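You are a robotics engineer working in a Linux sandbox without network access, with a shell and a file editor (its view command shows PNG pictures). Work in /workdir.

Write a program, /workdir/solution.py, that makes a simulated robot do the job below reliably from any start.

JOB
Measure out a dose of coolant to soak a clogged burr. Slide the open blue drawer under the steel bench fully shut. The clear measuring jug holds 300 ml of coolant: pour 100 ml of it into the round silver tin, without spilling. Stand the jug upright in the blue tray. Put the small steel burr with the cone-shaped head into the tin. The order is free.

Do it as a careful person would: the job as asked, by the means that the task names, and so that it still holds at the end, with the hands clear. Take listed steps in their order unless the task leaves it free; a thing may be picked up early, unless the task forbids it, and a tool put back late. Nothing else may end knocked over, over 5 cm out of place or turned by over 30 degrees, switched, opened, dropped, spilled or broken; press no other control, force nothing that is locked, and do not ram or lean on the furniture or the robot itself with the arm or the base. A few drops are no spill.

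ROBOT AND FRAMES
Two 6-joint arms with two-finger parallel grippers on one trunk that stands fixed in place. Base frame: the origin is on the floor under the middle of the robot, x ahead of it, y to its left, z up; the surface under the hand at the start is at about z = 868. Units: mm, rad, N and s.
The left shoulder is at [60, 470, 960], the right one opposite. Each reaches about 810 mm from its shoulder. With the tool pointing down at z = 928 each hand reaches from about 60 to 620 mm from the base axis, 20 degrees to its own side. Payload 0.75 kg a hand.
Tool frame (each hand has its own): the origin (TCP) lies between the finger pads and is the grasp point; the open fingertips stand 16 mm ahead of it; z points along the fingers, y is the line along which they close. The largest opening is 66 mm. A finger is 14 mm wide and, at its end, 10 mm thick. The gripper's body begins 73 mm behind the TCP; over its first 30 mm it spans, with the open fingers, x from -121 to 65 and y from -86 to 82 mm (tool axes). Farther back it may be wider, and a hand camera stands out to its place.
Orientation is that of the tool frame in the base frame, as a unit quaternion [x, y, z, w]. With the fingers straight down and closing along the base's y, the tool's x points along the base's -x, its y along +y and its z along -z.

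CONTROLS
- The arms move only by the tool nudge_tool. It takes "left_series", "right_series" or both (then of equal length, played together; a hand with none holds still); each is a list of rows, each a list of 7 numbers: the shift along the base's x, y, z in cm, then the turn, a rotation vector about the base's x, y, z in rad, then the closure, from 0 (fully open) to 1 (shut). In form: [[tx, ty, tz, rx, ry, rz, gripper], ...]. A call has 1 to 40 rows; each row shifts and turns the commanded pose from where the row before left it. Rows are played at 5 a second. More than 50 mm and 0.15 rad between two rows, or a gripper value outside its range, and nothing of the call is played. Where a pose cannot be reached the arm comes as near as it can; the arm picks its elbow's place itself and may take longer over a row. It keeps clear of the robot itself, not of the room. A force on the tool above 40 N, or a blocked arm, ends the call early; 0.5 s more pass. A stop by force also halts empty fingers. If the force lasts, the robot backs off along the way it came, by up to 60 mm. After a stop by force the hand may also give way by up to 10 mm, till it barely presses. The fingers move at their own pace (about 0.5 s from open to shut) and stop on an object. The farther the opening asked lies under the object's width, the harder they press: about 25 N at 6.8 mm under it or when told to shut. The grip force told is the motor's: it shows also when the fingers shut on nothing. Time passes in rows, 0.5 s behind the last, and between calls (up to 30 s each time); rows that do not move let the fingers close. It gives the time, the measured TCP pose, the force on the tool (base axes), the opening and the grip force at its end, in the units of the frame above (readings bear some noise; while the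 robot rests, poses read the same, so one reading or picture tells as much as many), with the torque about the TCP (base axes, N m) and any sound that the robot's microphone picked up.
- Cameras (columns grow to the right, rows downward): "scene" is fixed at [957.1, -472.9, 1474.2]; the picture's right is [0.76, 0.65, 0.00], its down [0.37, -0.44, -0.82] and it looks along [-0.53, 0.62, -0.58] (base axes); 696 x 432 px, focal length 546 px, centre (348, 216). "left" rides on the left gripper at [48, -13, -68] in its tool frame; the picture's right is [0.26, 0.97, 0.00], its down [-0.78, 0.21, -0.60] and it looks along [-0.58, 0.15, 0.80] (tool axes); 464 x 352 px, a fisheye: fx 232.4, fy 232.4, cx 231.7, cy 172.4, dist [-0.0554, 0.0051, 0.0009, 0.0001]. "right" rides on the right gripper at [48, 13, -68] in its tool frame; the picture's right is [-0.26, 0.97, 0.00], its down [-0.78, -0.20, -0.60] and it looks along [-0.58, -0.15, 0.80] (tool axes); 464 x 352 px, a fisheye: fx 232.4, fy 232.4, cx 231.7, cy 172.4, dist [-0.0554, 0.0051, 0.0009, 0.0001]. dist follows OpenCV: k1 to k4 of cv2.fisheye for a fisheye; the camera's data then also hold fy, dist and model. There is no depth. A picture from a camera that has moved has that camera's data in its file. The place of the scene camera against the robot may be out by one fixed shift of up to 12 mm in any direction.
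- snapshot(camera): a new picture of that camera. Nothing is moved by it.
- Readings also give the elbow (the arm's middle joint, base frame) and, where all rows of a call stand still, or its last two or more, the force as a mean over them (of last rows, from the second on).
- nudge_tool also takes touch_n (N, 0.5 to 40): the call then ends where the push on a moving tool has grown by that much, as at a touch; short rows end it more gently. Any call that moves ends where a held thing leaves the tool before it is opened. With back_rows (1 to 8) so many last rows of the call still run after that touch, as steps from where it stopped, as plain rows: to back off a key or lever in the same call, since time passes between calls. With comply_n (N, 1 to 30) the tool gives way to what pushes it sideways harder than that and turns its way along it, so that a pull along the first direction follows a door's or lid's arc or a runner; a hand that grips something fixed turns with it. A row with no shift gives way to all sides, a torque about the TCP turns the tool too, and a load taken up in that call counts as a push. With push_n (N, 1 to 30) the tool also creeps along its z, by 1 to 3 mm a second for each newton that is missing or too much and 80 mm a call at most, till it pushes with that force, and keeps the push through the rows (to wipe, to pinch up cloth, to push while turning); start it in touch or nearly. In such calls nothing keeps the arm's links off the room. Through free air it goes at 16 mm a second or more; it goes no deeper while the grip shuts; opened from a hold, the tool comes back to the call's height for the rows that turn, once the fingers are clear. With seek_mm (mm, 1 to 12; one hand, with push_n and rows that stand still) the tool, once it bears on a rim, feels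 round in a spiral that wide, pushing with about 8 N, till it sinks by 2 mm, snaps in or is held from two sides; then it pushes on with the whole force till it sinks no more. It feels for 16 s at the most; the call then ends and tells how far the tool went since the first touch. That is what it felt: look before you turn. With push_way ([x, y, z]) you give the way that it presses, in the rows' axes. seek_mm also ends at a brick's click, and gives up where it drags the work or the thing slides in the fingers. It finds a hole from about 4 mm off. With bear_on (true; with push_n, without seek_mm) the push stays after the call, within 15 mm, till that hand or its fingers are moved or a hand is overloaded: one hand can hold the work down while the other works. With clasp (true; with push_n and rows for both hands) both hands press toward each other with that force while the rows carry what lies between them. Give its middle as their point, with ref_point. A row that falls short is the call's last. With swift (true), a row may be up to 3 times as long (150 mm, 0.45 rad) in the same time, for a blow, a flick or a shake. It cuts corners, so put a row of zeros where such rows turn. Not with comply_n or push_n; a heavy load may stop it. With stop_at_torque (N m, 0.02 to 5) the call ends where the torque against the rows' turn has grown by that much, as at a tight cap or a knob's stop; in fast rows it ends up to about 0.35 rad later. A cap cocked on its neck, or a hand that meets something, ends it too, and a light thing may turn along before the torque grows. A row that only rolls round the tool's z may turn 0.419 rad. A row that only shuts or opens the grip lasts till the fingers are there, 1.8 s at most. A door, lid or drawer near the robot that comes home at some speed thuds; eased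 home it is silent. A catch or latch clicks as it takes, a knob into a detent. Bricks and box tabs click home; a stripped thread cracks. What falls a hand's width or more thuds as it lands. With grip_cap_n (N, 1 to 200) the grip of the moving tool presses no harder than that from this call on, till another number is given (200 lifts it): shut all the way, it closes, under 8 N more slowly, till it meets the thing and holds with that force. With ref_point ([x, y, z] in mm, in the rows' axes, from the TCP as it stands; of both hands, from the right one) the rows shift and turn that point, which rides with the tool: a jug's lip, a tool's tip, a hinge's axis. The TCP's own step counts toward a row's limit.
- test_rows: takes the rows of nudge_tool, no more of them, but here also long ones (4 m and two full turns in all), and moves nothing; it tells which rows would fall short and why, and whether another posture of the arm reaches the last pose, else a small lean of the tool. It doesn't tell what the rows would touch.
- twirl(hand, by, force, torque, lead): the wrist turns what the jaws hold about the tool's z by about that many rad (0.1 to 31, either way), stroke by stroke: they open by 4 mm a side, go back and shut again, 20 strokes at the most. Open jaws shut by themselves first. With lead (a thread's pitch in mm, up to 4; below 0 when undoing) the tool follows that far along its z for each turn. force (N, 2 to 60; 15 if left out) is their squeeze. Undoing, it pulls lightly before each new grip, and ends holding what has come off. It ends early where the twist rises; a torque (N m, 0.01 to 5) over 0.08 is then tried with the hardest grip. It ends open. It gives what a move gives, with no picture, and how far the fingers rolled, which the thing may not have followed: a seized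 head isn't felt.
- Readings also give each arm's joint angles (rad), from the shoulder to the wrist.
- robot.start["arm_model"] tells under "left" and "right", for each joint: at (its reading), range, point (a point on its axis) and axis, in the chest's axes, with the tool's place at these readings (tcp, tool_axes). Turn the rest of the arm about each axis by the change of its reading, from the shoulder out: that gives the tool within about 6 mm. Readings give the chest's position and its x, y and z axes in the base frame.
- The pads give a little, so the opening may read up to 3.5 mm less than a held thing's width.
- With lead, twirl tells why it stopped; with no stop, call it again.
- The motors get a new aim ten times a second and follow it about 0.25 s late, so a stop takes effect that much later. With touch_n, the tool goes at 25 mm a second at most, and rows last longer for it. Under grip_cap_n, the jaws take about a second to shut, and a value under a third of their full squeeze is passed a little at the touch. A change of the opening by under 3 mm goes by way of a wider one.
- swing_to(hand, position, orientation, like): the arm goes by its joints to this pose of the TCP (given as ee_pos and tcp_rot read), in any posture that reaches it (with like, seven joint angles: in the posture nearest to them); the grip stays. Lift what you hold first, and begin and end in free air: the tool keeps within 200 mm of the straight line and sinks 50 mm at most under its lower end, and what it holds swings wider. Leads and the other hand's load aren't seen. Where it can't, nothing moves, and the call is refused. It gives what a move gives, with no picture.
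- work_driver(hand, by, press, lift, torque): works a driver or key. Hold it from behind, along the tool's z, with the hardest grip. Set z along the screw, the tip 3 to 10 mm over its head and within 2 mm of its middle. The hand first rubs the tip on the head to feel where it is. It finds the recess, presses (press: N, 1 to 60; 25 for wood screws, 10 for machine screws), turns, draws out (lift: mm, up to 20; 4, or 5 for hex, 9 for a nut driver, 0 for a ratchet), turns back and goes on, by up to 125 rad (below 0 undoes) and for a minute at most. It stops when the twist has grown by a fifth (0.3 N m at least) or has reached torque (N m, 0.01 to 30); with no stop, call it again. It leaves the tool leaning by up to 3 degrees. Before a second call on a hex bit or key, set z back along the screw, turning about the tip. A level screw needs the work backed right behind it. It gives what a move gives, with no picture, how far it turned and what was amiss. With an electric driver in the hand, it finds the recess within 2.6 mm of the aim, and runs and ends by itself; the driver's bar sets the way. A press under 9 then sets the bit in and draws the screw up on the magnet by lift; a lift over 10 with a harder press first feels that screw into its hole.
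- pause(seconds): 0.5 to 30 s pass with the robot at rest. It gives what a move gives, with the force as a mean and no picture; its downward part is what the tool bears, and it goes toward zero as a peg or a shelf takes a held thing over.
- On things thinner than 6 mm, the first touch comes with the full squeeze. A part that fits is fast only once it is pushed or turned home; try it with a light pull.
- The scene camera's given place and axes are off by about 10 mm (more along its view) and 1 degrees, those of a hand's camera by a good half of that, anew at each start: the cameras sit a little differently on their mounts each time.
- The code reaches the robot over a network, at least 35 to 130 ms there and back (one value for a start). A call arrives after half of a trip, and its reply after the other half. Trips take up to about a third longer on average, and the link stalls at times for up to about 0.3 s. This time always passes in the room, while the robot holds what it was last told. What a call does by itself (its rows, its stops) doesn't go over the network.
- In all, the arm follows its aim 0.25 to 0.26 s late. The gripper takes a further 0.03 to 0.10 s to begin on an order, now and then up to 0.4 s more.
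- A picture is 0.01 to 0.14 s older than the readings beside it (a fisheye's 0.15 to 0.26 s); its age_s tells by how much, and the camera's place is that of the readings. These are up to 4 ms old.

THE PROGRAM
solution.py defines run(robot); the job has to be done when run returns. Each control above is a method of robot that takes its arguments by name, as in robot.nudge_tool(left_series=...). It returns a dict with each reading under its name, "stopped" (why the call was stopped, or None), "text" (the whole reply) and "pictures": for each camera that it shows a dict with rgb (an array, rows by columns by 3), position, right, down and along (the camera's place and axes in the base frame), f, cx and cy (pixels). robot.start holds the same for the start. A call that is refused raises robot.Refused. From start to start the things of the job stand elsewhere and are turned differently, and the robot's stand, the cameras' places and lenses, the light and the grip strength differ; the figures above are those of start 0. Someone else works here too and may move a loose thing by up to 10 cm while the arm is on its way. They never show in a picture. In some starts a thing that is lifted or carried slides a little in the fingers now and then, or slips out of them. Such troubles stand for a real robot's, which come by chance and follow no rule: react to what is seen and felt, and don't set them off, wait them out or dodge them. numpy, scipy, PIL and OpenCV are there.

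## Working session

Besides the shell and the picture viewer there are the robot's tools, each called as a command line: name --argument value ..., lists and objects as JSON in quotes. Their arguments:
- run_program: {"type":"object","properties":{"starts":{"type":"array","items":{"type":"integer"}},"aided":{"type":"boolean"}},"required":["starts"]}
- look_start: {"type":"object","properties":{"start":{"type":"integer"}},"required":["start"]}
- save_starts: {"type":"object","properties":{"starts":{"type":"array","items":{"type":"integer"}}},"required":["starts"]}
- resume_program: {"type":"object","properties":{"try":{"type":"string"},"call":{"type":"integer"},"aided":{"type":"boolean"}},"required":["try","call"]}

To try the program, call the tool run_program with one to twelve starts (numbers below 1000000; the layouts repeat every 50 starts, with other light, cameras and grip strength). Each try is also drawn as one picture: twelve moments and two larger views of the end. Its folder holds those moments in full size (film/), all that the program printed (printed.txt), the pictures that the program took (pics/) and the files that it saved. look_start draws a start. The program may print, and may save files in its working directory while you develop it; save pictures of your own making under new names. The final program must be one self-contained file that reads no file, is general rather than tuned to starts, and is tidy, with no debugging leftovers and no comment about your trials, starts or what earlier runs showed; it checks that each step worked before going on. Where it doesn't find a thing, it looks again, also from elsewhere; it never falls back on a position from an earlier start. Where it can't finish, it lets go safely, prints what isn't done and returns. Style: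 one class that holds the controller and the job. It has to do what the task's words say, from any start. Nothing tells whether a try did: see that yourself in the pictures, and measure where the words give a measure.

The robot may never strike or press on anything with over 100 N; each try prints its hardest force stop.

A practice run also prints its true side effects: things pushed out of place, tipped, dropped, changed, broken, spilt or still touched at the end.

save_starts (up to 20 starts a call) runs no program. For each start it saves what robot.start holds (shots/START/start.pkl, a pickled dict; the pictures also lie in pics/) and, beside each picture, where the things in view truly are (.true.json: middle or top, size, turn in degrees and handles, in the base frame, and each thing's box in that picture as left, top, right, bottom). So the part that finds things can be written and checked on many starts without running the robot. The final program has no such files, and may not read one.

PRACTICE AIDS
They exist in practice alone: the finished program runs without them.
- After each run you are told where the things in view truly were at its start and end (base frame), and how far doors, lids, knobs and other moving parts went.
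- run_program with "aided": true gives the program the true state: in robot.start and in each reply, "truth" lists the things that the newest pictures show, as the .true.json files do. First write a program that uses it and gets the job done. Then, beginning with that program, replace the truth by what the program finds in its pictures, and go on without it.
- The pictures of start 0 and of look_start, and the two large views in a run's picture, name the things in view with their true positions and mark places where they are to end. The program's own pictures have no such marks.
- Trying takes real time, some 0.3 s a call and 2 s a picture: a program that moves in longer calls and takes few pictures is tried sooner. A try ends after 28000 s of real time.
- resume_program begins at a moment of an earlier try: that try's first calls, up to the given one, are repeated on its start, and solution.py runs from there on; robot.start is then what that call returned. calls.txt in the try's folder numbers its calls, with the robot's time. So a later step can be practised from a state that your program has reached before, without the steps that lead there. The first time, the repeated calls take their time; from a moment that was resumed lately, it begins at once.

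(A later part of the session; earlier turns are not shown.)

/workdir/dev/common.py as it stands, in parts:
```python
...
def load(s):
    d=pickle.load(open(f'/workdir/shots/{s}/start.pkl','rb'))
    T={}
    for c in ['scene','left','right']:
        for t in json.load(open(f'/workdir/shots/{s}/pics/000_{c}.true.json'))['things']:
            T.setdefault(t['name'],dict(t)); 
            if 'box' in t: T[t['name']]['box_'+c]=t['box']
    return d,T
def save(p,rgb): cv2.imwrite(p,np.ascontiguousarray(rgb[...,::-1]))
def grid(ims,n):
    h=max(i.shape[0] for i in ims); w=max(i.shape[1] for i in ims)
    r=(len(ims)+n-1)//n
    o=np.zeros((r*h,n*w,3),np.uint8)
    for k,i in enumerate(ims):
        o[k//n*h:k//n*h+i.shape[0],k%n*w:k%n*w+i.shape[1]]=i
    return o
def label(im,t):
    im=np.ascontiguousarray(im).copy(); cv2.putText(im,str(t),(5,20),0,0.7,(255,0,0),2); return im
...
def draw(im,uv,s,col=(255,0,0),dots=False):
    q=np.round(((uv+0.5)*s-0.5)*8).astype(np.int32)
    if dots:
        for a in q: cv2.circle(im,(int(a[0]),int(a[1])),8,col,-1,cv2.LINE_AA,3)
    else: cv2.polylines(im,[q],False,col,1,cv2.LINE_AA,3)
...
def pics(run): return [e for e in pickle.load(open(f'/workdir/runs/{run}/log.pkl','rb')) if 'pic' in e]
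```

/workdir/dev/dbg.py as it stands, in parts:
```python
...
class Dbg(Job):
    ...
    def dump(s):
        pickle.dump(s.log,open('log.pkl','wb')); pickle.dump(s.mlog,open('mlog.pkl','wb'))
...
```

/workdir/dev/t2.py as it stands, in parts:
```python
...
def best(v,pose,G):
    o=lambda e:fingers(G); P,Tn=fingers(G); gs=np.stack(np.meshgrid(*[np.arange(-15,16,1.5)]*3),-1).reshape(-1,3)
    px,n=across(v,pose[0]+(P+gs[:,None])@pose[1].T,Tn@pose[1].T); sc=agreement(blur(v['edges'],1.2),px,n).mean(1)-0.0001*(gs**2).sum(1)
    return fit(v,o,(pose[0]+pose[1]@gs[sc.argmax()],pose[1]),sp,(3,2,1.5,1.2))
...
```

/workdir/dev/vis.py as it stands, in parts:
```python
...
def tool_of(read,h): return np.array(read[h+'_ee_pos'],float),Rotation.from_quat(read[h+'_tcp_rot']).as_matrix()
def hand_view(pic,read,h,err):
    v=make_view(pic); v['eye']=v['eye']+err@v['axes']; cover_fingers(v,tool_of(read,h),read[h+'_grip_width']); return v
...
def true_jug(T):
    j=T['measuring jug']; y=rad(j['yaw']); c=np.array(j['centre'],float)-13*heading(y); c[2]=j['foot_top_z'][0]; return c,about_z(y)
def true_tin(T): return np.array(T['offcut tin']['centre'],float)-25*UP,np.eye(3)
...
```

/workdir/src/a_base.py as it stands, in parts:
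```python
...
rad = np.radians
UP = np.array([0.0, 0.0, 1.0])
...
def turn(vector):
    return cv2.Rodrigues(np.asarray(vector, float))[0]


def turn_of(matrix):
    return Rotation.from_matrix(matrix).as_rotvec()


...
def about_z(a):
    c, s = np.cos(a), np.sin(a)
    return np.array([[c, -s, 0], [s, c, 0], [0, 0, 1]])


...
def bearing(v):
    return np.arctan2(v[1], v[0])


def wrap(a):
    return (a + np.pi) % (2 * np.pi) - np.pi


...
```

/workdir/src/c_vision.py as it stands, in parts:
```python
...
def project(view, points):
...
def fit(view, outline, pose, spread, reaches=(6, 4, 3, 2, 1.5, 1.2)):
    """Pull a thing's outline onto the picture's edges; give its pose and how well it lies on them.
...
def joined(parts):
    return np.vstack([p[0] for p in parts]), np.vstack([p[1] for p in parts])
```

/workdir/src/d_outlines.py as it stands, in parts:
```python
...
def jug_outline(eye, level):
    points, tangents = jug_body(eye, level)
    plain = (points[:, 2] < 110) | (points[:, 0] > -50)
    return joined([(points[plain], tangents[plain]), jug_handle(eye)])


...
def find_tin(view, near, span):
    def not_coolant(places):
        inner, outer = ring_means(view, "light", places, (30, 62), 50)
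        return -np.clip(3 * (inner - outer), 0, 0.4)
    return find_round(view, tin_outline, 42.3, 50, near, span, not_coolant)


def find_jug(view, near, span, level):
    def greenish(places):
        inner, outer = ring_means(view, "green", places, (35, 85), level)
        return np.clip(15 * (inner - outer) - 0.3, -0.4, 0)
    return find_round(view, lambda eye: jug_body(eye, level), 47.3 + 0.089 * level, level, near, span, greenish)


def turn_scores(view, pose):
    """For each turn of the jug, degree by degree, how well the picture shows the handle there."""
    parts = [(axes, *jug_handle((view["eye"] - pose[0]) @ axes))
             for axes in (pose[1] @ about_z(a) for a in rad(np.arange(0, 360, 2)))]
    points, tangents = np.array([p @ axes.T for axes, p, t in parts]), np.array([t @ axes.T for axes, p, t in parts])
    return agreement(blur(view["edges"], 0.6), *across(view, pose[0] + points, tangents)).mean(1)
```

```bash
cd /workdir; cat dev/common.py dev/vis.py dev/geo.py; cat dev/p2.py; ls runs/012_start25; cat runs/012_start25/printed.txt | head -60
```

```text
import pickle, json, numpy as np, cv2
def load(s):
    d=pickle.load(open(f'/workdir/shots/{s}/start.pkl','rb'))
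    T={}
    for c in ['scene','left','right']:
        for t in json.load(open(f'/workdir/shots/{s}/pics/000_{c}.true.json'))['things']:
            T.setdefault(t['name'],dict(t)); 
            if 'box' in t: T[t['name']]['box_'+c]=t['box']
    return d,T
def save(p,rgb): cv2.imwrite(p,np.ascontiguousarray(rgb[...,::-1]))
def grid(ims,n):
    h=max(i.shape[0] for i in ims); w=max(i.shape[1] for i in ims)
    r=(len(ims)+n-1)//n
    o=np.zeros((r*h,n*w,3),np.uint8)
    for k,i in enumerate(ims):
        o[k//n*h:k//n*h+i.shape[0],k%n*w:k%n*w+i.shape[1]]=i
    return o
def label(im,t):
    im=np.ascontiguousarray(im).copy(); cv2.putText(im,str(t),(5,20),0,0.7,(255,0,0),2); return im
def proj(p,P):
    P=np.asarray(P,float); R=np.array([p['right'],p['down'],p['along']],float)
    c=(P-np.asarray(p['position']))@R.T
    if p.get('model')=='fisheye':
        r=np.hypot(c[...,0],c[...,1])+1e-9; th=np.arctan2(r,c[...,2]); k=p['dist']
        td=th*(1+k[0]*th**2+k[1]*th**4+k[2]*th**6+k[3]*th**8)
        return np.stack([p['f']*td*c[...,0]/r+p['cx'],p['fy']*td*c[...,1]/r+p['cy']],-1)
    return np.stack([p['f']*c[...,0]/c[...,2]+p['cx'],p['f']*c[...,1]/c[...,2]+p['cy']],-1)
def circ(c,r,z,n=72):
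    a=np.linspace(0,2*np.pi,n+1); return np.stack([c[0]+r*np.cos(a),c[1]+r*np.sin(a),np.full(n+1,z)],-1)
def draw(im,uv,s,col=(255,0,0),dots=False):
    q=np.round(((uv+0.5)*s-0.5)*8).astype(np.int32)
    if dots:
        for a in q: cv2.circle(im,(int(a[0]),int(a[1])),8,col,-1,cv2.LINE_AA,3)
    else: cv2.polylines(im,[q],False,col,1,cv2.LINE_AA,3)
def up(im,s): return cv2.resize(im,None,fx=s,fy=s,interpolation=cv2.INTER_CUBIC)
def rect(c,yaw,a,b,z,n=20):
    y=np.radians(yaw); u=np.array([np.cos(y),np.sin(y)]); v=np.array([-u[1],u[0]])
    C=[np.array(c[:2])+i*a*u+j*b*v for i,j in [(1,1),(-1,1),(-1,-1),(1,-1),(1,1)]]
    P=np.concatenate([np.linspace(C[i],C[i+1],n) for i in range(4)])
    return np.c_[P,np.full(len(P),z)]
def overlay(p,T,s):
    im=up(p['rgb'],s)
    t=T['offcut tin']['centre']; draw(im,proj(p,circ(t,44,930)),s)
    r=T['raw tray']; draw(im,proj(p,rect(r['top'],r['yaw'],200,125,920)),s,(255,255,0))
    j=T['measuring jug']; y=np.radians(j['yaw']); u=np.array([np.cos(y),np.sin(y),0])
    c=np.array(j['centre'])-13*u
    draw(im,proj(p,circ(c,60,1025)),s); draw(im,proj(p,circ(c,48,880)),s)
    h=np.array(j['handles'][0]); draw(im,proj(p,np.array([h-[0,0,40],h+[0,0,50]])),s)
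    b=np.array(T['cone burr']['centre']); draw(im,proj(p,np.array([b-[25,0,0],b+[25,0,0]])),s)
    return im
def pics(run): return [e for e in pickle.load(open(f'/workdir/runs/{run}/log.pkl','rb')) if 'pic' in e]
import sys; sys.path.insert(0,'/workdir/dev')
from geo import *
import os
for f in ['a_base','b_shapes','c_vision','d_outlines','e_find']:
    if os.path.exists(f'/workdir/src/{f}.py'): exec(open(f'/workdir/src/{f}.py').read())
np.set_printoptions(precision=1,suppress=True,linewidth=200)
def show(view,outline,pose,half=110,size=330,centre=None,col=(255,0,0),txt=''):
    P,T=outline((view['eye']-pose[0])@pose[1]); P=pose[0]+P@pose[1].T
    p=dict(view); p['position']=view['eye']; p['right'],p['down'],p['along']=view['axes']
    v=vview(p,P.mean(0) if centre is None else centre,half,size); im=np.ascontiguousarray(v['rgb'])
    draw(im,proj(v,P),1,col,True); cv2.putText(im,txt,(3,14),0,0.45,(255,255,0),1,cv2.LINE_AA); return im
def tool_of(read,h): return np.array(read[h+'_ee_pos'],float),Rotation.from_quat(read[h+'_tcp_rot']).as_matrix()
def hand_view(pic,read,h,err):
    v=make_view(pic); v['eye']=v['eye']+err@v['axes']; cover_fingers(v,tool_of(read,h),read[h+'_grip_width']); return v
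_ME={}
def mount(s,h):
    fn='/workdir/dev/mounts.pkl'
    if not _ME and os.path.exists(fn): _ME.update(pickle.load(open(fn,'rb')))
    if (s,h) not in _ME:
        d,T=load(s); _ME[s,h]=mount_error(make_view(d['pictures'][h]),tool_of(d,h))[0]; pickle.dump(_ME,open(fn,'wb'))
    return _ME[s,h]
def start_view(s,c):
    d,T=load(s)
    return (make_view(d['pictures'][c]) if c=='scene' else hand_view(d['pictures'][c],d,c,mount(s,c))),T
def true_jug(T):
    j=T['measuring jug']; y=rad(j['yaw']); c=np.array(j['centre'],float)-13*heading(y); c[2]=j['foot_top_z'][0]; return c,about_z(y)
def true_tin(T): return np.array(T['offcut tin']['centre'],float)-25*UP,np.eye(3)
def seek(v,outline,pose,span=60,step=4):
    P,Tn=(p@pose[1].T for p in outline((v['eye']-pose[0])@pose[1])); g=np.mgrid[-span:span+1:step,-span:span+1:step,0:1].reshape(3,-1).T
    sc=agreement(blur(v['edges'],1.5),*across(v,pose[0]+g[:,None]+P,Tn)).mean(1); return pose[0]+g[sc.argmax()],pose[1]
import sys; sys.path.insert(0,'/workdir/dev')
from common import *
from scipy.optimize import least_squares
from scipy.spatial.transform import Rotation as Rot
from scipy.ndimage import map_coordinates, gaussian_filter
# undistorted virtual view of a region, for reading shapes by eye
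def vview(p,target,half,size=600,upv=(0,0,1)):
    pos=np.array(p['position'],float); a=np.array(target)-pos; dist=np.linalg.norm(a); a/=dist
    r=np.cross(a,upv); r/=np.linalg.norm(r); dn=np.cross(a,r); f=size/2/half*dist
    q=dict(position=pos,right=r,down=dn,along=a,f=f,cx=size/2-.5,cy=size/2-.5)
    v,u=np.mgrid[:size,:size]; P=pos+a+((u-q['cx'])/f)[...,None]*r+((v-q['cy'])/f)[...,None]*dn
    uv=proj(p,P).astype(np.float32); q['rgb']=cv2.remap(p['rgb'],uv[...,0],uv[...,1],cv2.INTER_CUBIC)
    return q
def stretch(im,lo=1,hi=99):
    a,b=np.percentile(im,[lo,hi]); return np.clip((im.astype(float)-a)/(b-a)*255,0,255).astype(np.uint8)
LIP=np.array([-73,0,145.])
def jugR(yaw,tilt,roll=0): return about_z(yaw)@about_y(-tilt)@about_z(roll)
def hgrip(lean,tipr=49,tipz=55):
    R=tool_axes(np.pi,lean); return np.array([tipr,0,tipz])-16*R[:,2],R
JUGPTS=np.array([[r*np.cos(a),r*np.sin(a),z] for r,z in((49,0),(60,145)) for a in np.arange(0,6.28,.3927)]+[LIP,[92,0,25]])
def pour_path(c0,yaw0,tin,yaw1,roll,n=14):
    out=[]; lip0=c0+jugR(yaw0,0)@LIP; yaw0=yaw0-roll; yaw1=yaw0+wrap(yaw1-yaw0)
    u=heading(yaw1); mid=np.array([tin[0],tin[1],0])+u*25
    for t in np.linspace(0,1,n):
        R=jugR(yaw0+(yaw1-yaw0)*t,rad(45)*t,roll); lip=lip0+(mid-lip0)*t; o=lip-R@LIP
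        o[2]+=955-(o+JUGPTS@R.T)[:,2].min(); out.append((o,R))
    for th,back,z in [(54,15,1012),(60,5,992),(68,0,972),(75,0,965),(82,0,965)]:
        R=jugR(yaw1,rad(th),roll); out.append((np.array([tin[0],tin[1],z])+u*back-R@LIP,R))
    return out
def margin(Q): Q=np.array(Q); return min(np.degrees(np.minimum(Q-LOW,HIGH-Q)[:,[1,3,4,5]].min()),np.degrees(np.abs(Q[:,4]).min())-8,np.degrees(Q[:,2].min())-22)
CAMP={'left':np.array([48,-13,-68.]),'right':np.array([48,13,-68.])}
CAMR={'left':np.array([[.26,.97,0],[-.78,.21,-.6],[-.58,.15,.8]]),'right':np.array([[-.26,.97,0],[-.78,-.2,-.6],[-.58,-.15,.8]])}
for h in HANDS: u_,_,v_=np.linalg.svd(CAMR[h]); CAMR[h]=u_@v_
def view_pose(h,eye,target,roll,off=12):
    a=unit(target-eye); r=unit(np.cross(a,UP)); M=np.array([r,np.cross(a,r),a]).T@about_z(roll)@turn([-rad(off),0,0])
    R=M@CAMR[h]; return eye-R@CAMP[h],R
def best_view(h,target,az,elev,dmin):
    for dist in range(dmin,600,20):
        c=[]
        for roll in range(0,360,15):
            eye=target-heading(az)*dist*np.cos(elev)+UP*dist*np.sin(elev)
            q=inverse(h,view_pose(h,eye,target,rad(roll)))
            if q is not None and margin([q])>3: c.append((margin([q]),roll,q))
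        if c: b=max(c,key=lambda x:x[0]); print('view',h,dist,b[:2],np.degrees(b[2]).round()); return b[2]
def experiment(d):
    h='right'; lean,roll=GRIP; roll=rad(roll)
    d.swing('left',inverse('left',(np.array([300,350,1150.]),tool_axes(0,0))))
    c,y=d.true_jug(); tin=np.array(d.T['offcut tin']['centre'],float)
    pg,Rg=hgrip(rad(lean),46); G=(c+jugR(y,0)@pg,jugR(y,0)@Rg)
    pre=(G[0]-70*G[1][:,2],G[1])
    d.swing(h,inverse(h,(pre[0]+80*UP,G[1])))
    d.move(h,pre); d.settle(h); d.rep(h,'pre'); d.snap(h)
    d.move(h,G,40); d.settle(h); d.rep(h,'in'); d.snap(h); d.true_jug()
    d.set_grip(h,0); d.rep(h,'shut'); d.snap(h); d.true_jug()
    d.load[h]=(4,Rg.T@(np.array([0,0,35])-pg))
    d.move(h,(G[0]+70*UP,G[1]),40); d.rep(h,'lift'); d.settle(h,3); d.rep(h,'lift'); d.snap(h); d.true_jug()
    best=None; az=bearing(tin-SHOULDER[h])
    for rel in range(45,106,15):
      for r in (roll,-roll):
        y1=az+rad(rel+180); P=pour_path(c,y,tin,y1,r)[1:]; Q=trace(h,[(o+R@pg,R@Rg) for o,R in P],d.aim[h])
        if Q is not None and (best is None or margin(Q)>best[0]): best=(margin(Q),rel,r,y1,Q)
    print('pour',best[:4]); _,_,roll,y1,Q=best
    d.follow(h,Q[:-4],60); d.settle(h,3); d.rep(h,'54deg')
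    t=np.array([tin[0],tin[1],925]); d.swing('left',best_view('left',t,bearing(t-SHOULDER['left']),rad(36),280))
    d.snap('scene'); d.true_jug(); d.snap('left'); d.snap(h)
    for th in [60,64,66,68,70,71,72,73,74,75,76,77,78]:
        R=jugR(y1,rad(th),roll); o=np.array([tin[0],tin[1],np.interp(th,[60,68,75],[992,972,965])])-R@LIP
        d.tag=th; d.move(h,(o+R@pg,R@Rg),15); d.call('pause',seconds=2); d.rep(h,str(th)); d.snap('left'); d.true_jug()
        if th in(70,75): d.snap('scene'); d.snap(h)
    d.follow(h,Q[:-4][::-1],60); d.snap('left'); d.snap(h)
    d.move(h,(G[0]-3*UP,G[1]),30); d.load[h]=None; d.set_grip(h,66); d.move(h,pre,40); d.snap('scene'); d.snap(h); d.true_jug()
GRIP=(50,16)
calls.txt
film
film.png
log.pkl
mlog.pkl
pics
printed.txt
solution.py
left [-1.8  5.3 -3.8]
right [ 1.5  0.7 -3.6]
     JUG [489.0, -60.0, 952.0] yaw 155.0 tilt 0 880.0 [416.0, -27.0, 960.0] {}
0        n=4 p=[ 443. -208. 1122.] e=[ 1. -1. -6.] r=[-0.3  0.6  0.1] w=65.9 q=[ 31.  -4.  91.  10.  54. 151.]
1        n=6 p=[ 509. -333. 1024.] e=[-4.  2. -1.] r=[-0.6  0.5  0.5] w=65.9 q=[ -6.  17. 101.  74.  75. 106.]
2        n=9 p=[ 511. -225. 1059.] e=[-0.  0.  0.] r=[0.1 0.3 0.1] w=65.9 q=[  24.   21.   63.   12.   82. -114.]
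3        n=12 p=[ 382.  -45. 1046.] e=[-1.  0. -3.] r=[0.7 0.6 0.2] w=65.9 q=[ 68.  31.  57. -43.  89. 142.]
4        n=14 p=[ 407. -301. 1092.] e=[ 2. -1.  3.] r=[-0.6 -1.   0.5] w=65.9 q=[  3. -18. 124.  71.  52.  67.]
5        n=16 p=[ 459. -228. 1106.] e=[-3.  1. -1.] r=[-0.1  0.2 -0.1] w=65.9 q=[ 33.   9.  72.  -4.  81. -85.]
6        n=18 p=[ 409. -234. 1067.] e=[2. 1. 1.] r=[ 0.1 -0.1  0.2] w=65.9 q=[ 41. -10. 107. -20.  48. -64.]
7        n=20 p=[ 475. -174. 1062.] e=[-1. -0. -2.] r=[-0.3 -0.1 -0.2] w=65.9 q=[30. 27. 52. 14. 94. 42.]
8        n=22 p=[ 520. -293.  999.] e=[ 3. -1.  0.] r=[ 0.3 -0.5  0.4] w=65.9 q=[-1. 24. 97. 78. 76. 93.]
9        n=25 p=[ 433. -176. 1052.] e=[-2.  1.  3.] r=[ 0.9 -0.2 -0.3] w=65.9 q=[  47.   -1.  105.  -34.   39. -135.]
10       n=27 p=[ 426. -188. 1015.] e=[ 1.  0. -0.] r=[0.2 0.  0.3] w=65.9 q=[ 37.   1. 104.   2.  43.  26.]
11       n=29 p=[ 420. -155. 1035.] e=[ 0.  1. -1.] r=[ 0.3  0.1 -0. ] w=65.9 q=[  54.    2.  107.  -52.   41. -134.]
12       n=31 p=[ 338. -193. 1020.] e=[0. 1. 1.] r=[ 0.5 -0.  -0.2] w=65.9 q=[  64.  -11.  142. -115.   45.  -81.]
13       n=34 p=[ 504. -270. 1064.] e=[-2. -1. -2.] r=[-0.5 -0.3  0.6] w=65.9 q=[  8.  30.  58.  46. 101.  13.]
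14       n=36 p=[ 406. -194. 1100.] e=[0. 1. 0.] r=[ 0.7  0.5 -0.3] w=65.9 q=[ 41. -12. 108.  -9.  36. 164.]
15       n=39 p=[ 396.  -86. 1126.] e=[-1. -0.  1.] r=[ 0.4 -0.2 -0.5] w=65.9 q=[  66.   28.   50.  -50.   98. -120.]
16       n=42 p=[ 358. -253. 1051.] e=[-0. -1. -0.] r=[ 0.  -0.4 -0.2] w=65.9 q=[ 29. -27. 144. 116.  15.  21.]
17       n=45 p=[ 393. -144. 1059.] e=[4. 2. 7.] r=[ 1.4 -1.3 -0.4] w=65.9 q=[  62.    1.  108.  -63.   51. -122.]
18       n=47 p=[ 460. -318. 1047.] e=[-0.  1. -1.] r=[-0.5 -0.3  0.7] w=65.9 q=[  6.   3.  96.  36.  71. -89.]
19       n=49 p=[ 566. -342. 1028.] e=[ 0. -1. -1.] r=[-0.   0.1  0.4] w=65.9 q=[ -7.  45.  57.  74. 104.  80.]
20       n=51 p=[ 364. -180. 1117.] e=[-1. -1. -1.] r=[ 0.6  0.1 -0.5] w=65.9 q=[46. -2. 84. -5. 77. 42.]
21       n=53 p=[ 331. -110. 1073.] e=[-1.  1.  1.] r=[ 0.2  0.1 -0.3] w=65.9 q=[ 74.  23.  73. -54. 100. -26.]
0        n=56 p=[ 394.  -12. 1167.] e=[ 0. -1. -2.] r=[ 0.2  0.  -0.4] w=66.0 q=[ 51.  18.  59.  17.  56. 109.]
1        n=58 p=[ 462.    7. 1078.] e=[-1. -1. -2.] r=[ 0.3  0.4 -0.2] w=66.0 q=[ 41.  20.  80.  54.  34. 107.]
2        n=60 p=[ 472.  101. 1107.] e=[1. 1. 0.] r=[ 0.1 -0.5  0.3] w=66.0 q=[ 33.   7.  93.  54.  32. 156.]
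3        n=63 p=[ 339. -104. 1031.] e=[ 0.  2. -1.] r=[-0.2  0.4  0.3] w=66.0 q=[ 81.  49.  43. -72.  76. -80.]
4        n=65 p=[ 329.   50. 1123.] e=[ 1. -1.  2.] r=[ 0.4 -0.  -0.2] w=66.0 q=[ 64.   7.  77. -19.  65. -19.]
5        n=67 p=[ 510.   66. 1081.] e=[ 2.  0. -0.] r=[0.1 0.4 0.5] w=66.0 q=[25. 49. 28. 61. 90. 33.]
6        n=69 p=[ 364.  -13. 1186.] e=[-3.  1. -3.] r=[ 0.5 -0.5 -0.6] w=66.0 q=[ 60.  11.  67.  -8.  49. 156.]
7        n=71 p=[ 298. -118. 1122.] e=[ 1.  1. -3.] r=[-0.3  0.6  0. ] w=66.0 q=[ 78.  37.  38. -38.  69. 153.]
8        n=73 p=[ 484.   17. 1088.] e=[-1. -2. -2.] r=[ 0.5 -0.5 -0.8] w=66.0 q=[33. 35. 51. 55. 69. 63.]
9        n=75 p=[ 363.    4. 1160.] e=[1. 2. 1.] r=[ 0.1  0.4 -0.3] w=66.0 q=[ 57.   5.  82.  -1.  34. 144.]
10       n=77 p=[ 477.   86. 1143.] e=[ 1.  0. -4.] r=[1.1 0.3 1. ] w=66.0 q=[26. 35. 39. 52. 89. 42.]
11       n=79 p=[ 343. -104. 1045.] e=[-3. -1. -7.] r=[ 0.5  0.6 -0.2] w=66.0 q=[ 71.  41.  39. -25.  69.  77.]
```

```bash
cd /workdir; cat > dev/c1.py <<'EOF'
from vis import *
import sys
out={}
for run in ['012_start25','012_start26']:
    L=pics(run); ims=[]; res=[]
    for e in L:
        h=e['cam']; v=hand_view(e['pic'],e['read'],h,e['mount'][h]); T=e['T']
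        J=true_jug(T); N=true_tin(T)
        tin,s1=find_tin(v,N[0],60); jug,s2=find_jug(v,J[0],60,41.5)
        sc=turn_scores(v,jug); yaw=2*sc.argmax(); ty=np.degrees(bearing(J[1][:,0]))%360
        far=np.abs(wrap(rad(np.arange(0,360,2)-yaw)))>rad(20)
        print(h,e['n'],'tin',(tin[0]-N[0]),'%.2f'%s1,'jug',jug[0]-J[0],'%.2f'%s2,'yaw err %4.0f %.2f %.2f'%(np.degrees(wrap(rad(yaw-ty))),sc.max(),sc[far].max()))
        im=up(v['rgb'],1)
        for ol,p in ((tin_outline,tin),(lambda eye:jug_outline(eye,41.5),(jug[0],jug[1]@about_z(rad(yaw))))):
            P,_=ol((v['eye']-p[0])@p[1]); draw(im,project(v,p[0]+P@p[1].T),1,(255,0,0),True)
        ims.append(label(im,e['n'])); res.append((tin,s1,jug,s2,sc))
    save(f'/workdir/dev/m{run[-1]}.png',grid(ims[:12],4)); out[run]=res
pickle.dump(out,open('/workdir/dev/c1.pkl','wb'))
EOF
cd dev; time python c1.py
```

```text
right 5 tin [ 3.4 -7.2 -5.6] 0.61 jug [  1.7  -9.2 -12.1] 0.60 yaw err   -1 0.33 0.13
right 7 tin [-23.6   6.  -14.9] 0.76 jug [-24.7 -26.3  -2.7] 0.41 yaw err   97 0.28 0.27
right 10 tin [ 1.7 -7.4 -8. ] 0.93 jug [  5.2 -14.3 -14.4] 0.41 yaw err   95 0.22 0.17
right 13 tin [10.5 -4.6 16.1] 1.08 jug [19.6 -8.6 -1.7] 0.35 yaw err  -17 0.26 0.21
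right 15 tin [-18.1   8.7 -19.9] 0.84 jug [-31.3  -1.7 -10.6] 0.43 yaw err   -1 0.29 0.28
right 17 tin [ 10.  -11.2  -3.2] 0.90 jug [ 15.5 -12.2 -10.7] 0.78 yaw err  -17 0.22 0.20
right 19 tin [12.6 -2.5  2.1] 0.84 jug [13.7 -2.8 -3.3] 0.79 yaw err    3 0.26 0.22
right 21 tin [  1.8 -14.1  -3.1] 0.66 jug [  2.1 -17.5 -10.1] 0.49 yaw err   -5 0.25 0.13
right 23 tin [-20.6   0.4  -9.4] 0.64 jug [-27.8 -12.5 -10.1] 0.48 yaw err   -1 0.39 0.21
right 26 tin [9.6 3.3 3. ] 0.75 jug [ 9.5  4.2 -1.4] 0.78 yaw err    1 0.39 0.15
right 28 tin [ 4.9 -2.9 -2.8] 0.91 jug [ 3.8 -3.4 -9.7] 0.77 yaw err    3 0.26 0.14
right 30 tin [12.5  7.7  8.7] 0.78 jug [10.3  7.6  7. ] 0.88 yaw err    3 0.31 0.14
right 32 tin [ 8.1 31.  15.2] 0.97 jug [-0.2 31.5 18.2] 0.82 yaw err    1 0.22 0.18
right 35 tin [ -9.2 -14.2  -9.2] 0.67 jug [-11.1 -23.6  -9.1] 0.39 yaw err   87 0.21 0.20
right 37 tin [ 4.8 -1.3 -1.7] 0.71 jug [ 5.3 -1.6 -8.1] 0.82 yaw err   -1 0.46 0.13
right 40 tin [15.2 -2.5 14.8] 0.68 jug [21.  -0.7 13.7] 0.70 yaw err    3 0.16 0.10
right 43 tin [-4.4 24.5 -3.6] 0.93 jug [-13.4  24.3  -5. ] 0.76 yaw err    3 0.33 0.18
right 46 tin [16.1 10.2 12.9] 0.83 jug [13.3 11.2 13.6] 0.80 yaw err    1 0.38 0.15
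right 48 tin [ -7.3  -5.4 -18.8] 0.85 jug [-12.9 -23.1  -9.2] 0.31 yaw err  -93 0.15 0.12
right 50 tin [-22.3  -1.9 -18.1] 0.72 jug [-33.3   9.7   1.2] 0.31 yaw err   -3 0.26 0.24
right 52 tin [ 13.7 -19.2   2.7] 0.81 jug [ 17.8 -18.9  -4.4] 0.85 yaw err   -1 0.49 0.22
right 54 tin [23.2  4.1 27.7] 0.97 jug [24.6  6.7 26.7] 0.85 yaw err   -3 0.31 0.20
left 57 tin [-4.6 -4.2 -4. ] 0.84 jug [-6.2 -4.7 -6.1] 0.77 yaw err    1 0.32 0.24
left 59 tin [-0.9 -3.1  1.1] 0.91 jug [-2.6 -4.5 -1.3] 0.71 yaw err    1 0.30 0.15
left 61 tin [ 2.2 -4.4  2.3] 1.02 jug [-0.8 -6.4  0. ] 0.68 yaw err    3 0.35 0.20
left 64 tin [9.8 2.3 1.4] 1.06 jug [ 6.9  3.  -2.1] 0.75 yaw err    1 0.26 0.13
left 66 tin [ 6.7 10.2 -7.7] 0.95 jug [ 3.3  5.9 -8.4] 0.70 yaw err    3 0.44 0.21
left 68 tin [-6.8  0.2 -3.8] 1.01 jug [-6.2 -0.4 -0.8] 0.65 yaw err    3 0.38 0.21
left 70 tin [-0.4 -2.9 -4.1] 0.82 jug [-2.2 -3.4 -6.2] 0.77 yaw err    1 0.31 0.24
left 72 tin [ 4.7  1.7 -5. ] 1.01 jug [ 2.8  2.4 -7.3] 0.82 yaw err   -1 0.33 0.18
left 74 tin [-5.4 -0.6 -1.5] 0.93 jug [-6.1 -2.3 -1.1] 0.66 yaw err    1 0.26 0.18
left 76 tin [-0.2 -2.9 -3.6] 0.87 jug [-1.2 -4.  -6.6] 0.80 yaw err    1 0.22 0.22
left 78 tin [-7.8  2.2 -3.2] 0.99 jug [-8.7 -0.3 -1.5] 0.72 yaw err    1 0.31 0.18
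left 80 tin [ 2.9  2.9 -7.6] 1.04 jug [-0.6  3.7 -6.9] 0.61 yaw err  177 0.15 0.14
right 5 tin [ 3.1 -2.9 -5.5] 0.74 jug [ 5.1 -3.5 -7.4] 0.68 yaw err    1 0.21 0.09
right 7 tin [ -9.8   6.1 -10.7] 0.77 jug [-16.1  -4.   -3.7] 0.48 yaw err  149 0.33 0.25
right 10 tin [ 6.1 -5.9 -8.4] 0.86 jug [  7.6 -18.   -5.9] 0.42 yaw err    1 0.21 0.14
right 13 tin [ 3.8 -3.4  2. ] 0.98 jug [ 7.2 -2.8  2.1] 0.74 yaw err  -75 0.23 0.19
right 15 tin [-10.1   7.7 -15.7] 0.73 jug [-20.4   3.  -13.8] 0.59 yaw err    3 0.26 0.18
right 17 tin [12.2 -9.7 -6.8] 0.81 jug [ 13.5 -12.7 -10. ] 0.70 yaw err    1 0.25 0.19
right 19 tin [11.1 -3.6 -0.5] 0.85 jug [12.1 -2.7 -3.7] 0.72 yaw err    3 0.19 0.14
right 21 tin [-1.3 -9.3 -4.3] 0.62 jug [ -1.  -15.   -6.2] 0.39 yaw err   11 0.14 0.07
right 23 tin [ -7.  -12.6  -2.1] 0.35 jug [-17.2  -9.  -10.5] 0.49 yaw err   45 0.25 0.19
right 26 tin [10.   2.4 -1.4] 0.78 jug [ 7.2  1.6 -2.3] 0.66 yaw err   -1 0.15 0.07
right 28 tin [ 3.2 -4.  -4. ] 0.82 jug [ 2.8 -4.2 -9.4] 0.73 yaw err   55 0.16 0.13
right 30 tin [12.8  4.8  5.5] 0.70 jug [8.4 4.3 5.3] 0.78 yaw err   -1 0.08 0.07
right 32 tin [ 7.9 22.   9.5] 0.90 jug [ 0.3 22.8 11.7] 0.75 yaw err -105 0.09 0.07
right 35 tin [ -4.9  -7.1 -15.9] 0.76 jug [ -8.6 -21.3  -2. ] 0.37 yaw err   -1 0.26 0.13
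right 37 tin [ 5.7  0.5 -2.5] 0.74 jug [ 3.9  0.1 -4.7] 0.74 yaw err  101 0.13 0.12
right 40 tin [12.7 -2.9  7.9] 0.67 jug [14.  -2.2  8.9] 0.66 yaw err -173 0.18 0.14
right 43 tin [-1.6 18.8 -4.2] 0.87 jug [-10.4  19.2  -4.2] 0.71 yaw err    1 0.16 0.13
right 46 tin [16.2  6.9 10.9] 0.72 jug [11.5  7.1 11.4] 0.68 yaw err   -1 0.17 0.12
right 48 tin [ -1.8  -4.6 -13.2] 0.84 jug [ -4.3 -13.6 -11.6] 0.49 yaw err  175 0.22 0.21
right 50 tin [-15.3   0.  -14.7] 0.74 jug [ -5.4 -30.   -2.5] 0.36 yaw err  179 0.28 0.27
right 52 tin [ 11.9 -14.4   4.4] 0.73 jug [ 12.9 -14.9  -1.7] 0.74 yaw err   79 0.19 0.14
right 54 tin [18.1 -2.  20.2] 0.95 jug [17.7 -1.  18.9] 0.68 yaw err   69 0.18 0.16
left 57 tin [-7.7 -4.2 -3.2] 0.83 jug [-9.9 -6.4 -6.5] 0.73 yaw err   -1 0.44 0.16
left 59 tin [-5.2 -7.4  2.6] 0.89 jug [-7.4 -8.9 -0.1] 0.65 yaw err   -1 0.36 0.18
left 61 tin [ -2.3 -12.5   8.2] 0.90 jug [ -5.1 -13.4   4. ] 0.76 yaw err    1 0.47 0.21
left 64 tin [ 9.3 -4.8  3.9] 1.10 jug [ 5.1 -4.6 -2. ] 0.69 yaw err   41 0.22 0.17
left 66 tin [12.8  3.6 -0.6] 1.08 jug [ 4.   3.9 -1.2] 0.75 yaw err    1 0.43 0.17
left 68 tin [-4.6 -5.3  0.2] 0.83 jug [-8.1 -7.9 -5.8] 0.72 yaw err    1 0.45 0.16
left 70 tin [ 2.4  0.1 -2.7] 1.02 jug [-1.1  0.1 -7.3] 0.71 yaw err    1 0.27 0.20
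left 72 tin [-9.5 -0.4 -2.5] 0.92 jug [-11.2  -2.5  -1.1] 0.68 yaw err   -1 0.27 0.12
left 74 tin [-2.8 -6.6 -0.5] 0.92 jug [-4.7 -7.9 -4.6] 0.72 yaw err   -1 0.40 0.25
left 76 tin [-11.2   5.9  -2.7] 0.92 jug [-11.1   1.2  -2. ] 0.66 yaw err   -1 0.24 0.15
left 78 tin [ 3.2  2.7 -3.1] 1.05 jug [-2.3  2.7 -4.3] 0.59 yaw err -131 0.13 0.09
left 80 tin [-7.6 -8.7 -2. ] 1.07 jug [-7.7 -9.9 -5.2] 0.70 yaw err   -5 0.44 0.26
real	0m23.352s
user	0m22.537s
sys	0m0.388s
```

View /workdir/dev/m5.png

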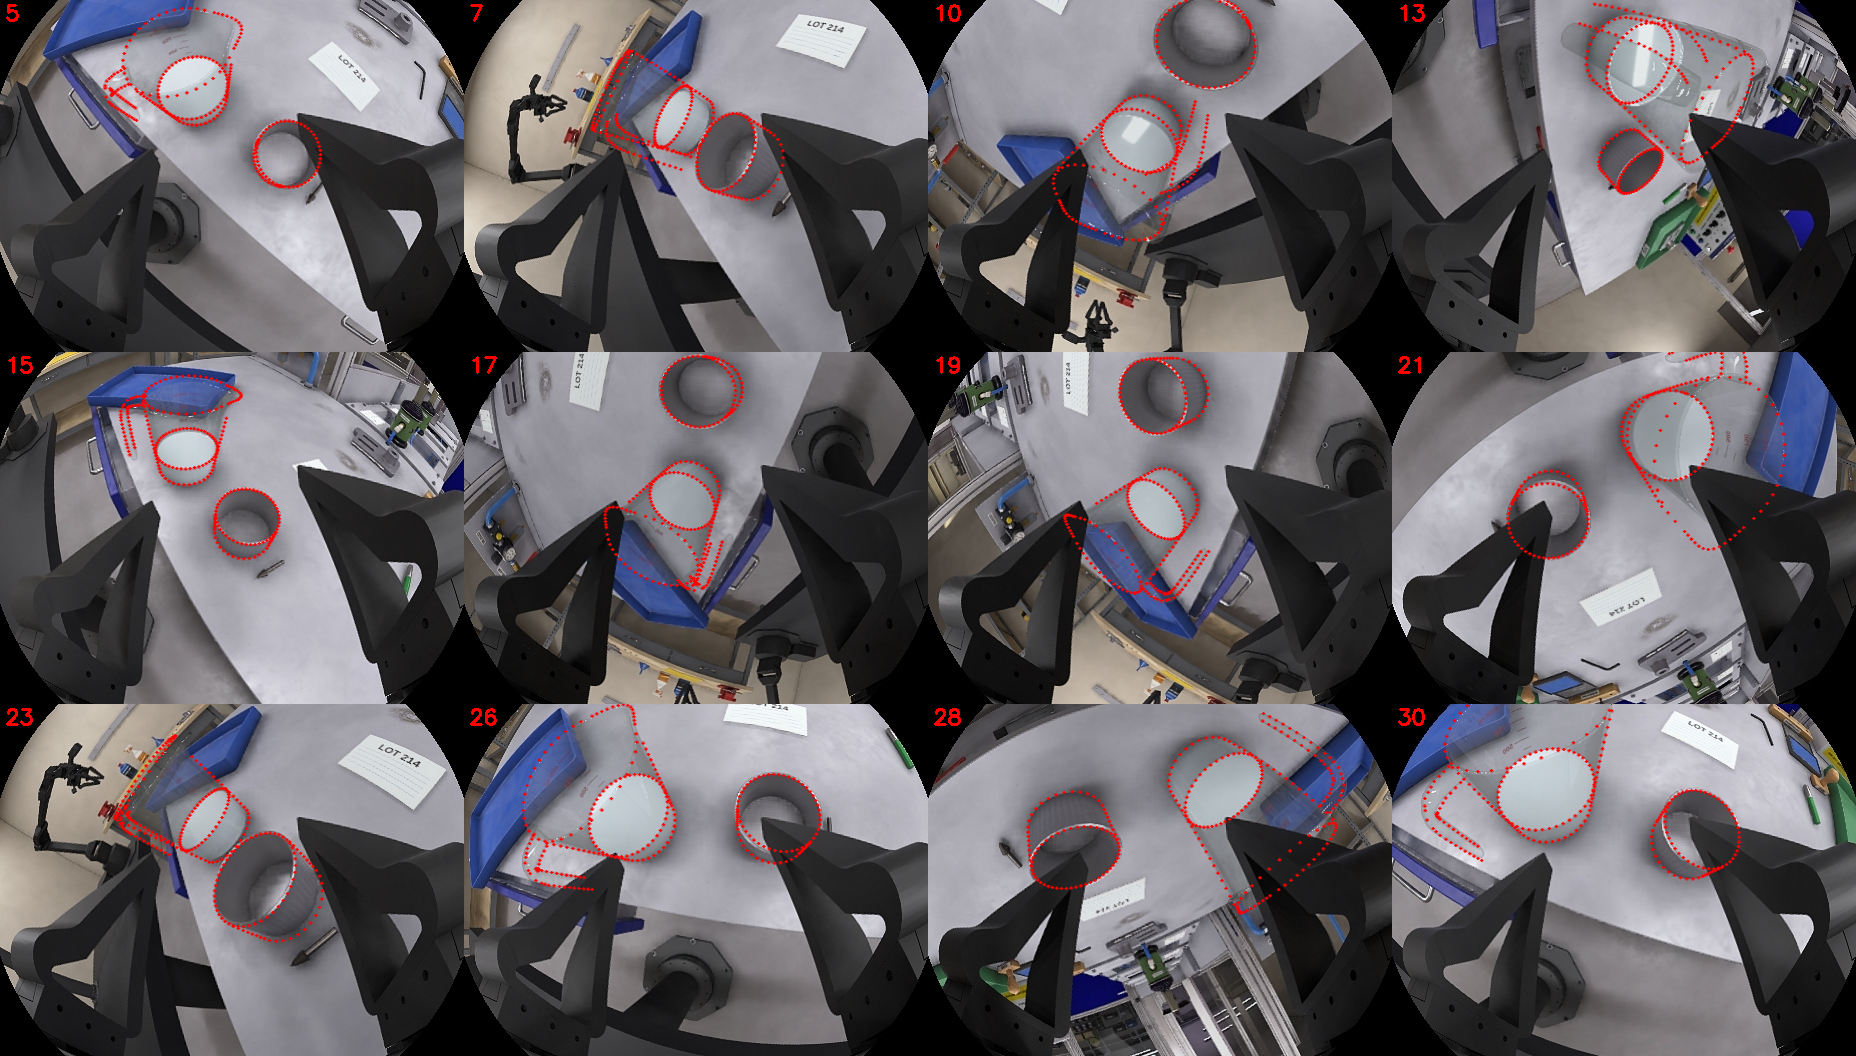

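```bash
cd /workdir; cat > dev/c2.py <<'EOF'
from vis import *
R1=pickle.load(open('/workdir/dev/c1.pkl','rb'))
def world_outline(T,c):
    J=true_jug(T); N=true_tin(T)
    def ol(eye):
        eye=eye+c; parts=[]
        for o,p in ((tin_outline,N),(lambda e:jug_outline(e,41.5),J)):
            P,t=o((eye-p[0])@p[1]); parts.append((p[0]+P@p[1].T-c,t@p[1].T))
        return joined(parts)
    return ol
out={}
rng=np.random.default_rng(0)
for run in R1:
    L=pics(run); res=[]; ims=[]
    for e,r in zip(L,R1[run]):
        h=e['cam']; v=hand_view(e['pic'],e['read'],h,e['mount'][h]); T=e['T']; c=true_tin(T)[0]+50*UP
        ol=world_outline(T,c); best=None
        p0=r[0][0]+r[0][1]@(50*UP)
        for k in range(14):
            st=(p0+(rng.normal(0,3,3) if k else 0),turn(rng.normal(0,0.04,3) if k else np.zeros(3)))
            f=fit(v,ol,st,np.array([20,20,20,.08,.08,.08]))
            if best is None or f[1]>best[1]: best=f
        f=fit(v,ol,best[0],np.array([20,20,20,.08,.08,.08]),(2,1.5,1.2,1.2)); (p,R),s=f
        # apparent = p+R(X-c)  -> true camera
        eye=c+(v['eye']-p)@R; ax=v['axes']@R
        tool=tool_of(e['read'],h)
        ttrue=(c+(tool[0]-p)@R,R.T@tool[1])
        print(h,e['n'],'%.2f'%s,'tcp err',ttrue[0]-tool[0],'rot',np.degrees(turn_of(R.T)),'in tool',np.degrees(turn_of(R.T)@tool[1]),(ttrue[0]-tool[0])@tool[1])
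        res.append(dict(h=h,s=s,q=np.delete(e['read'][h+'_joint angles'],2),way=e['way'][h],tool=tool,ttrue=ttrue,eye=eye,ax=ax,v_eye=v['eye'],v_ax=v['axes'],c=c))
    out[run]=res
pickle.dump(out,open('/workdir/dev/c2.pkl','wb'))
EOF
cd dev; time python c2.py
```

```text
right 5 0.66 tcp err [ 2.9 -4.4  9.6] rot [2.6 0.9 0.9] in tool [2.2 1.7 0.9] [ 4.   6.4 -8. ]
right 7 0.56 tcp err [ 11.4 -15.4  14.5] rot [ 1.6 -2.5 -3.7] in tool [-1.9  4.3 -0.6] [ 16.5   5.4 -16.7]
right 10 0.62 tcp err [ 0.1 -1.6  8.3] rot [3.2 0.7 1.1] in tool [ 1.8 -2.9 -0.4] [ 0.4 -1.5 -8.3]
right 13 0.74 tcp err [-4.1 -2.2 -8.1] rot [0.4 3.4 1.2] in tool [ 2.6  2.1 -1.3] [ 1.5 -8.4  3.8]
right 15 0.72 tcp err [  6.6 -12.4  15.9] rot [ 1.9 -1.9 -2.8] in tool [-3.5  1.4  0.6] [  6.2  15.4 -13.2]
right 17 0.72 tcp err [-3.9 -0.1  4.5] rot [2.7 1.6 1.8] in tool [-0.1 -3.6 -0.7] [-1.5  1.8 -5.5]
right 19 0.71 tcp err [-4.2 -4.1  2.2] rot [1.8 2.5 0.5] in tool [-1.6 -2.5  1.1] [ 2.3  3.1 -4.9]
right 21 0.72 tcp err [0.  0.5 9.2] rot [4.2 1.2 1.7] in tool [-3.9  2.3 -1.4] [ 0.7  2.8 -8.7]
right 23 0.56 tcp err [ 12.5 -15.4  14.2] rot [ 1.9 -2.6 -3.7] in tool [-2.5  4.1 -1.1] [ 15.5   7.7 -17.1]
right 26 0.76 tcp err [-1.2 -8.3  1.2] rot [ 1.6  2.8 -0. ] in tool [ 1.7 -2.   1.8] [-2.1  7.4 -3.5]
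right 28 0.68 tcp err [-2.2 -4.3  4.6] rot [2.9 0.6 0.1] in tool [-2.7 -0.1  1.3] [ 0.1 -2.2 -6.3]
right 30 0.78 tcp err [ -2.1 -10.6  -2.3] rot [ 1.1  3.6 -0.1] in tool [ 2.4 -2.5  1.5] [-8.5  6.8 -1.8]
right 32 0.76 tcp err [  1.3 -21.3  -8.4] rot [-0.9  2.9 -2.5] in tool [-0.1 -3.9  0.9] [-19.9  10.4  -4.7]
right 35 0.69 tcp err [ 3.8 -3.7 14.9] rot [ 4.6 -1.8 -0.2] in tool [-4.2 -0.9 -2.3] [  0.5   7.8 -13.7]
right 37 0.72 tcp err [ 1.6 -7.5  6.1] rot [2.2 1.7 0.3] in tool [1.9 0.9 1.9] [-1.   7.5 -6.2]
right 40 0.76 tcp err [ 0.3 -8.2 -3.8] rot [1.1 5.  2.2] in tool [ 2.7 -4.4 -2.3] [-3.1  6.6  5.2]
right 43 0.70 tcp err [  4.  -17.7   3.2] rot [ 0.6  0.4 -3.3] in tool [-2.3 -1.6  1.8] [-9.5 12.4 -9.7]
right 46 0.75 tcp err [ -1.4 -12.1  -5.2] rot [ 0.4  4.4 -0.2] in tool [ 2.5 -3.5  0.9] [-11.1   7.2   0.3]
right 48 0.64 tcp err [ 2.5 -4.5 12.7] rot [ 3.1 -1.4 -0.4] in tool [ 1.3 -3.2 -0.1] [ -3.9  -4.2 -12.4]
right 50 0.57 tcp err [ 10.1 -13.6  17.2] rot [ 3.6 -2.8 -3. ] in tool [-3.3  3.3 -2.7] [ 14.2   6.  -18.6]
right 52 0.76 tcp err [-6.  -0.5  4. ] rot [3.4 2.  2. ] in tool [-3.9  2.  -0.4] [ 4.4  0.8 -5.7]
right 54 0.81 tcp err [ -5.8 -11.2 -12.4] rot [0.5 5.2 1.1] in tool [-3.8 -2.6 -2.5] [ 3.5 15.4  8. ]
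left 57 0.71 tcp err [-2.1  3.   3.9] rot [ 0.7 -1.9 -0.8] in tool [ 0.5 -0.5  2. ] [ 1.1  0.1 -5.3]
left 59 0.70 tcp err [-3.7  2.3  0. ] rot [ 0.7 -2.2 -0.6] in tool [0.5 0.  2.3] [-1.1  2.9 -3. ]
left 61 0.71 tcp err [-2.9  3.5  1.3] rot [ 0.8 -1.7 -1. ] in tool [-0.1  0.1  2.1] [-1.3  0.1 -4.6]
left 64 0.77 tcp err [-6.8 -5.4  1.6] rot [ 1.6  0.2 -0.6] in tool [-0.  -0.4  1.7] [-1.7  5.7 -6.5]
left 66 0.72 tcp err [-4.6  2.3  3.9] rot [-0.2 -1.5 -2.3] in tool [-0.5 -1.5  2.2] [ 0.5 -1.8 -6.2]
left 68 0.71 tcp err [-1.9  3.6 -0.6] rot [-0.9 -2.2  0.3] in tool [ 0.6 -1.2  1.9] [ 2.2  2.7 -2.2]
left 70 0.72 tcp err [-3.3  1.2  4.6] rot [ 0.9 -1.3 -0.9] in tool [ 0.2 -0.   1.8] [ 2.7  0.6 -5.1]
left 72 0.78 tcp err [-6.1 -4.2  3. ] rot [ 1.1 -0.8 -0.7] in tool [ 0.1 -0.2  1.5] [ 6.7  1.  -4.3]
left 74 0.68 tcp err [-3.4  2.2 -1. ] rot [-0.2 -2.9 -0.2] in tool [ 0.9 -0.9  2.6] [ 1.3  3.8 -1.1]
left 76 0.73 tcp err [-2.3  1.9  4.5] rot [ 0.8 -1.1 -0.9] in tool [-0.1 -0.1  1.6] [ 2.4 -0.7 -4.8]
left 78 0.73 tcp err [-3.3  3.6  0.6] rot [-0.6 -2.6 -0.1] in tool [ 0.5 -1.4  2.2] [ 3.4  2.5 -2.6]
left 80 0.75 tcp err [-5.6 -2.2  2.5] rot [ 0.5 -1.7 -0.9] in tool [ 0.4 -1.2  1.5] [ 3.8 -3.2 -4.2]
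right 5 0.59 tcp err [-3.2 -1.7  4.8] rot [1.1 0.1 0.6] in tool [0.8 0.9 0.1] [ 0.6 -0.8 -5.9]
right 7 0.54 tcp err [ 4.3 -6.2 13.2] rot [-0.7 -0.8 -2. ] in tool [-2.   1.  -0.3] [11.9 -2.3 -9.1]
right 10 0.67 tcp err [-1.2  0.5  7.4] rot [2.1 1.7 0.1] in tool [ 0.4 -2.6  0.7] [-1.9 -1.8 -7. ]
right 13 0.76 tcp err [-4.1 -0.8  0.3] rot [0.1 1.1 1.2] in tool [ 0.6  1.2 -1.1] [-0.4 -3.2 -2.7]
right 15 0.61 tcp err [ 2.  -6.7 15.7] rot [ 0.5 -0.9 -2.8] in tool [-2.9 -0.1  0.7] [  9.7   9.3 -10.8]
right 17 0.65 tcp err [-1.4  2.9  8.4] rot [2.  2.7 0.5] in tool [-1.4 -3.1  0.4] [-2.8 -2.8 -8. ]
right 19 0.64 tcp err [-0.1 -0.4  6.7] rot [1.1 3.5 0.1] in tool [-2.8 -2.   1.2] [ 0.8 -3.8 -5.4]
right 21 0.58 tcp err [ 1.6 -1.1  7.9] rot [3.3 0.6 1.7] in tool [-3.   1.7 -1.5] [-1.3  1.4 -7.9]
right 23 0.44 tcp err [ 8.2 -2.9  8.7] rot [ 1.3  0.4 -3. ] in tool [-1.6  2.5  1.4] [11.1  3.3 -4.3]
right 26 0.59 tcp err [-2.  -4.3  4.8] rot [ 1.   2.4 -0.6] in tool [ 0.8 -2.   1.6] [ 0.9  3.6 -5.7]
right 28 0.68 tcp err [-1.8 -2.   5.9] rot [2.3 0.5 0.2] in tool [-2.1 -0.   1. ] [-1.   0.1 -6.4]
right 30 0.69 tcp err [-3.3 -5.2 -1.2] rot [ 0.9  2.9 -1.2] in tool [ 1.2 -2.4  1.8] [-5.2  2.3 -2.6]
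right 32 0.70 tcp err [ -2.3 -12.6  -5.1] rot [-0.6  1.8 -2.8] in tool [-1.  -3.2  0.8] [-11.8   4.7  -5.3]
right 35 0.67 tcp err [ 3.4 -3.  12.6] rot [ 3.5 -0.6 -0.5] in tool [-3.4 -0.4 -0.9] [  0.3   6.7 -11.5]
right 37 0.62 tcp err [-0.2 -2.4  5.2] rot [ 0.9  1.3 -0.7] in tool [ 0.7 -0.3  1.5] [ 1.6  3.  -4.6]
right 40 0.62 tcp err [ 1.4 -1.1 -1. ] rot [0.4 3.8 0.9] in tool [ 1.2 -3.5 -1.5] [0.2 0.5 2. ]
right 43 0.68 tcp err [ -0.7 -11.5   2.8] rot [ 0.2 -0.2 -3.2] in tool [-2.6 -1.6  1.2] [-5.   6.2 -8.7]
right 46 0.60 tcp err [-3.6 -8.2 -5.1] rot [ 1.   3.3 -1. ] in tool [ 1.5 -2.8  1.7] [-9.7  3.3 -1.1]
right 48 0.53 tcp err [ 1.7 -1.5 12. ] rot [ 1.3 -0.2  0.6] in tool [-0.3 -1.3 -0.4] [ -5.9  -2.9 -10.3]
right 50 0.58 tcp err [  4.8 -10.4  13.6] rot [ 2.3 -2.3 -2.4] in tool [-2.7  2.1 -2.1] [ 11.1   1.7 -13.7]
right 52 0.71 tcp err [-0.4 -1.2  5.1] rot [3.2 2.9 1. ] in tool [-3.4  2.7  0.7] [-1.2 -0.2 -5.1]
right 54 0.66 tcp err [-3.  -2.5 -4.9] rot [1.1 4.6 0.1] in tool [-3.9 -2.2 -1.4] [-0.1  6.   1.9]
left 57 0.72 tcp err [-0.6  3.4  4.5] rot [ 0.9 -2.1 -0.8] in tool [ 0.6 -0.6  2.3] [ 0.2 -1.5 -5.5]
left 59 0.68 tcp err [-1.   5.4  0.4] rot [ 1.1 -2.5 -0.5] in tool [ 0.8 -0.2  2.7] [-2.3 -0.7 -5. ]
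left 61 0.77 tcp err [-0.5  6.1 -0.7] rot [ 1.7 -2.4 -1. ] in tool [0.6 0.1 3.1] [-0.8 -4.1 -4.6]
left 64 0.69 tcp err [-5.6  0.8  1.9] rot [ 2.7  0.4 -1.1] in tool [-0.1 -0.5  2.9] [ 0.1 -0.5 -5.9]
left 66 0.77 tcp err [-6.9  1.6 -4.8] rot [ 0.8 -2.2 -2.9] in tool [-1.  -1.1  3.5] [ 3.3 -7.9 -0.1]
left 68 0.72 tcp err [-2.5  0.7  5.5] rot [ 2.1 -1.9 -1.3] in tool [ 0.3 -0.6  3.1] [ 3.5 -0.4 -4.9]
left 70 0.73 tcp err [-5.6 -4.3  1.7] rot [ 2.  -1.1 -1.1] in tool [ 0.2 -0.5  2.5] [ 6.1  1.8 -3.4]
left 72 0.67 tcp err [1.4 3.8 0.1] rot [-0.5 -2.8 -0.2] in tool [ 1.2 -0.5  2.6] [-2.3  0.4 -3.4]
left 74 0.73 tcp err [-2.8  2.3  2.4] rot [ 1.5 -1.7 -0.7] in tool [ 0.3 -0.5  2.3] [ 0.7  0.6 -4.2]
left 76 0.72 tcp err [0.6 3.3 0.7] rot [-0.8 -1.9  0.3] in tool [ 0.9 -1.2  1.5] [-0.4  1.3 -3.2]
left 78 0.77 tcp err [-4.   1.4  0.6] rot [ 0.6 -1.3 -2. ] in tool [ 0.8 -0.4  2.3] [ 2.7  1.  -3.1]
left 80 0.76 tcp err [-5.1  4.2 -1.3] rot [ 1.2 -3.5 -0.1] in tool [ 0.8 -1.4  3.3] [ 1.3  4.8 -4.5]
real	0m39.907s
user	0m37.141s
sys	0m0.488s
```

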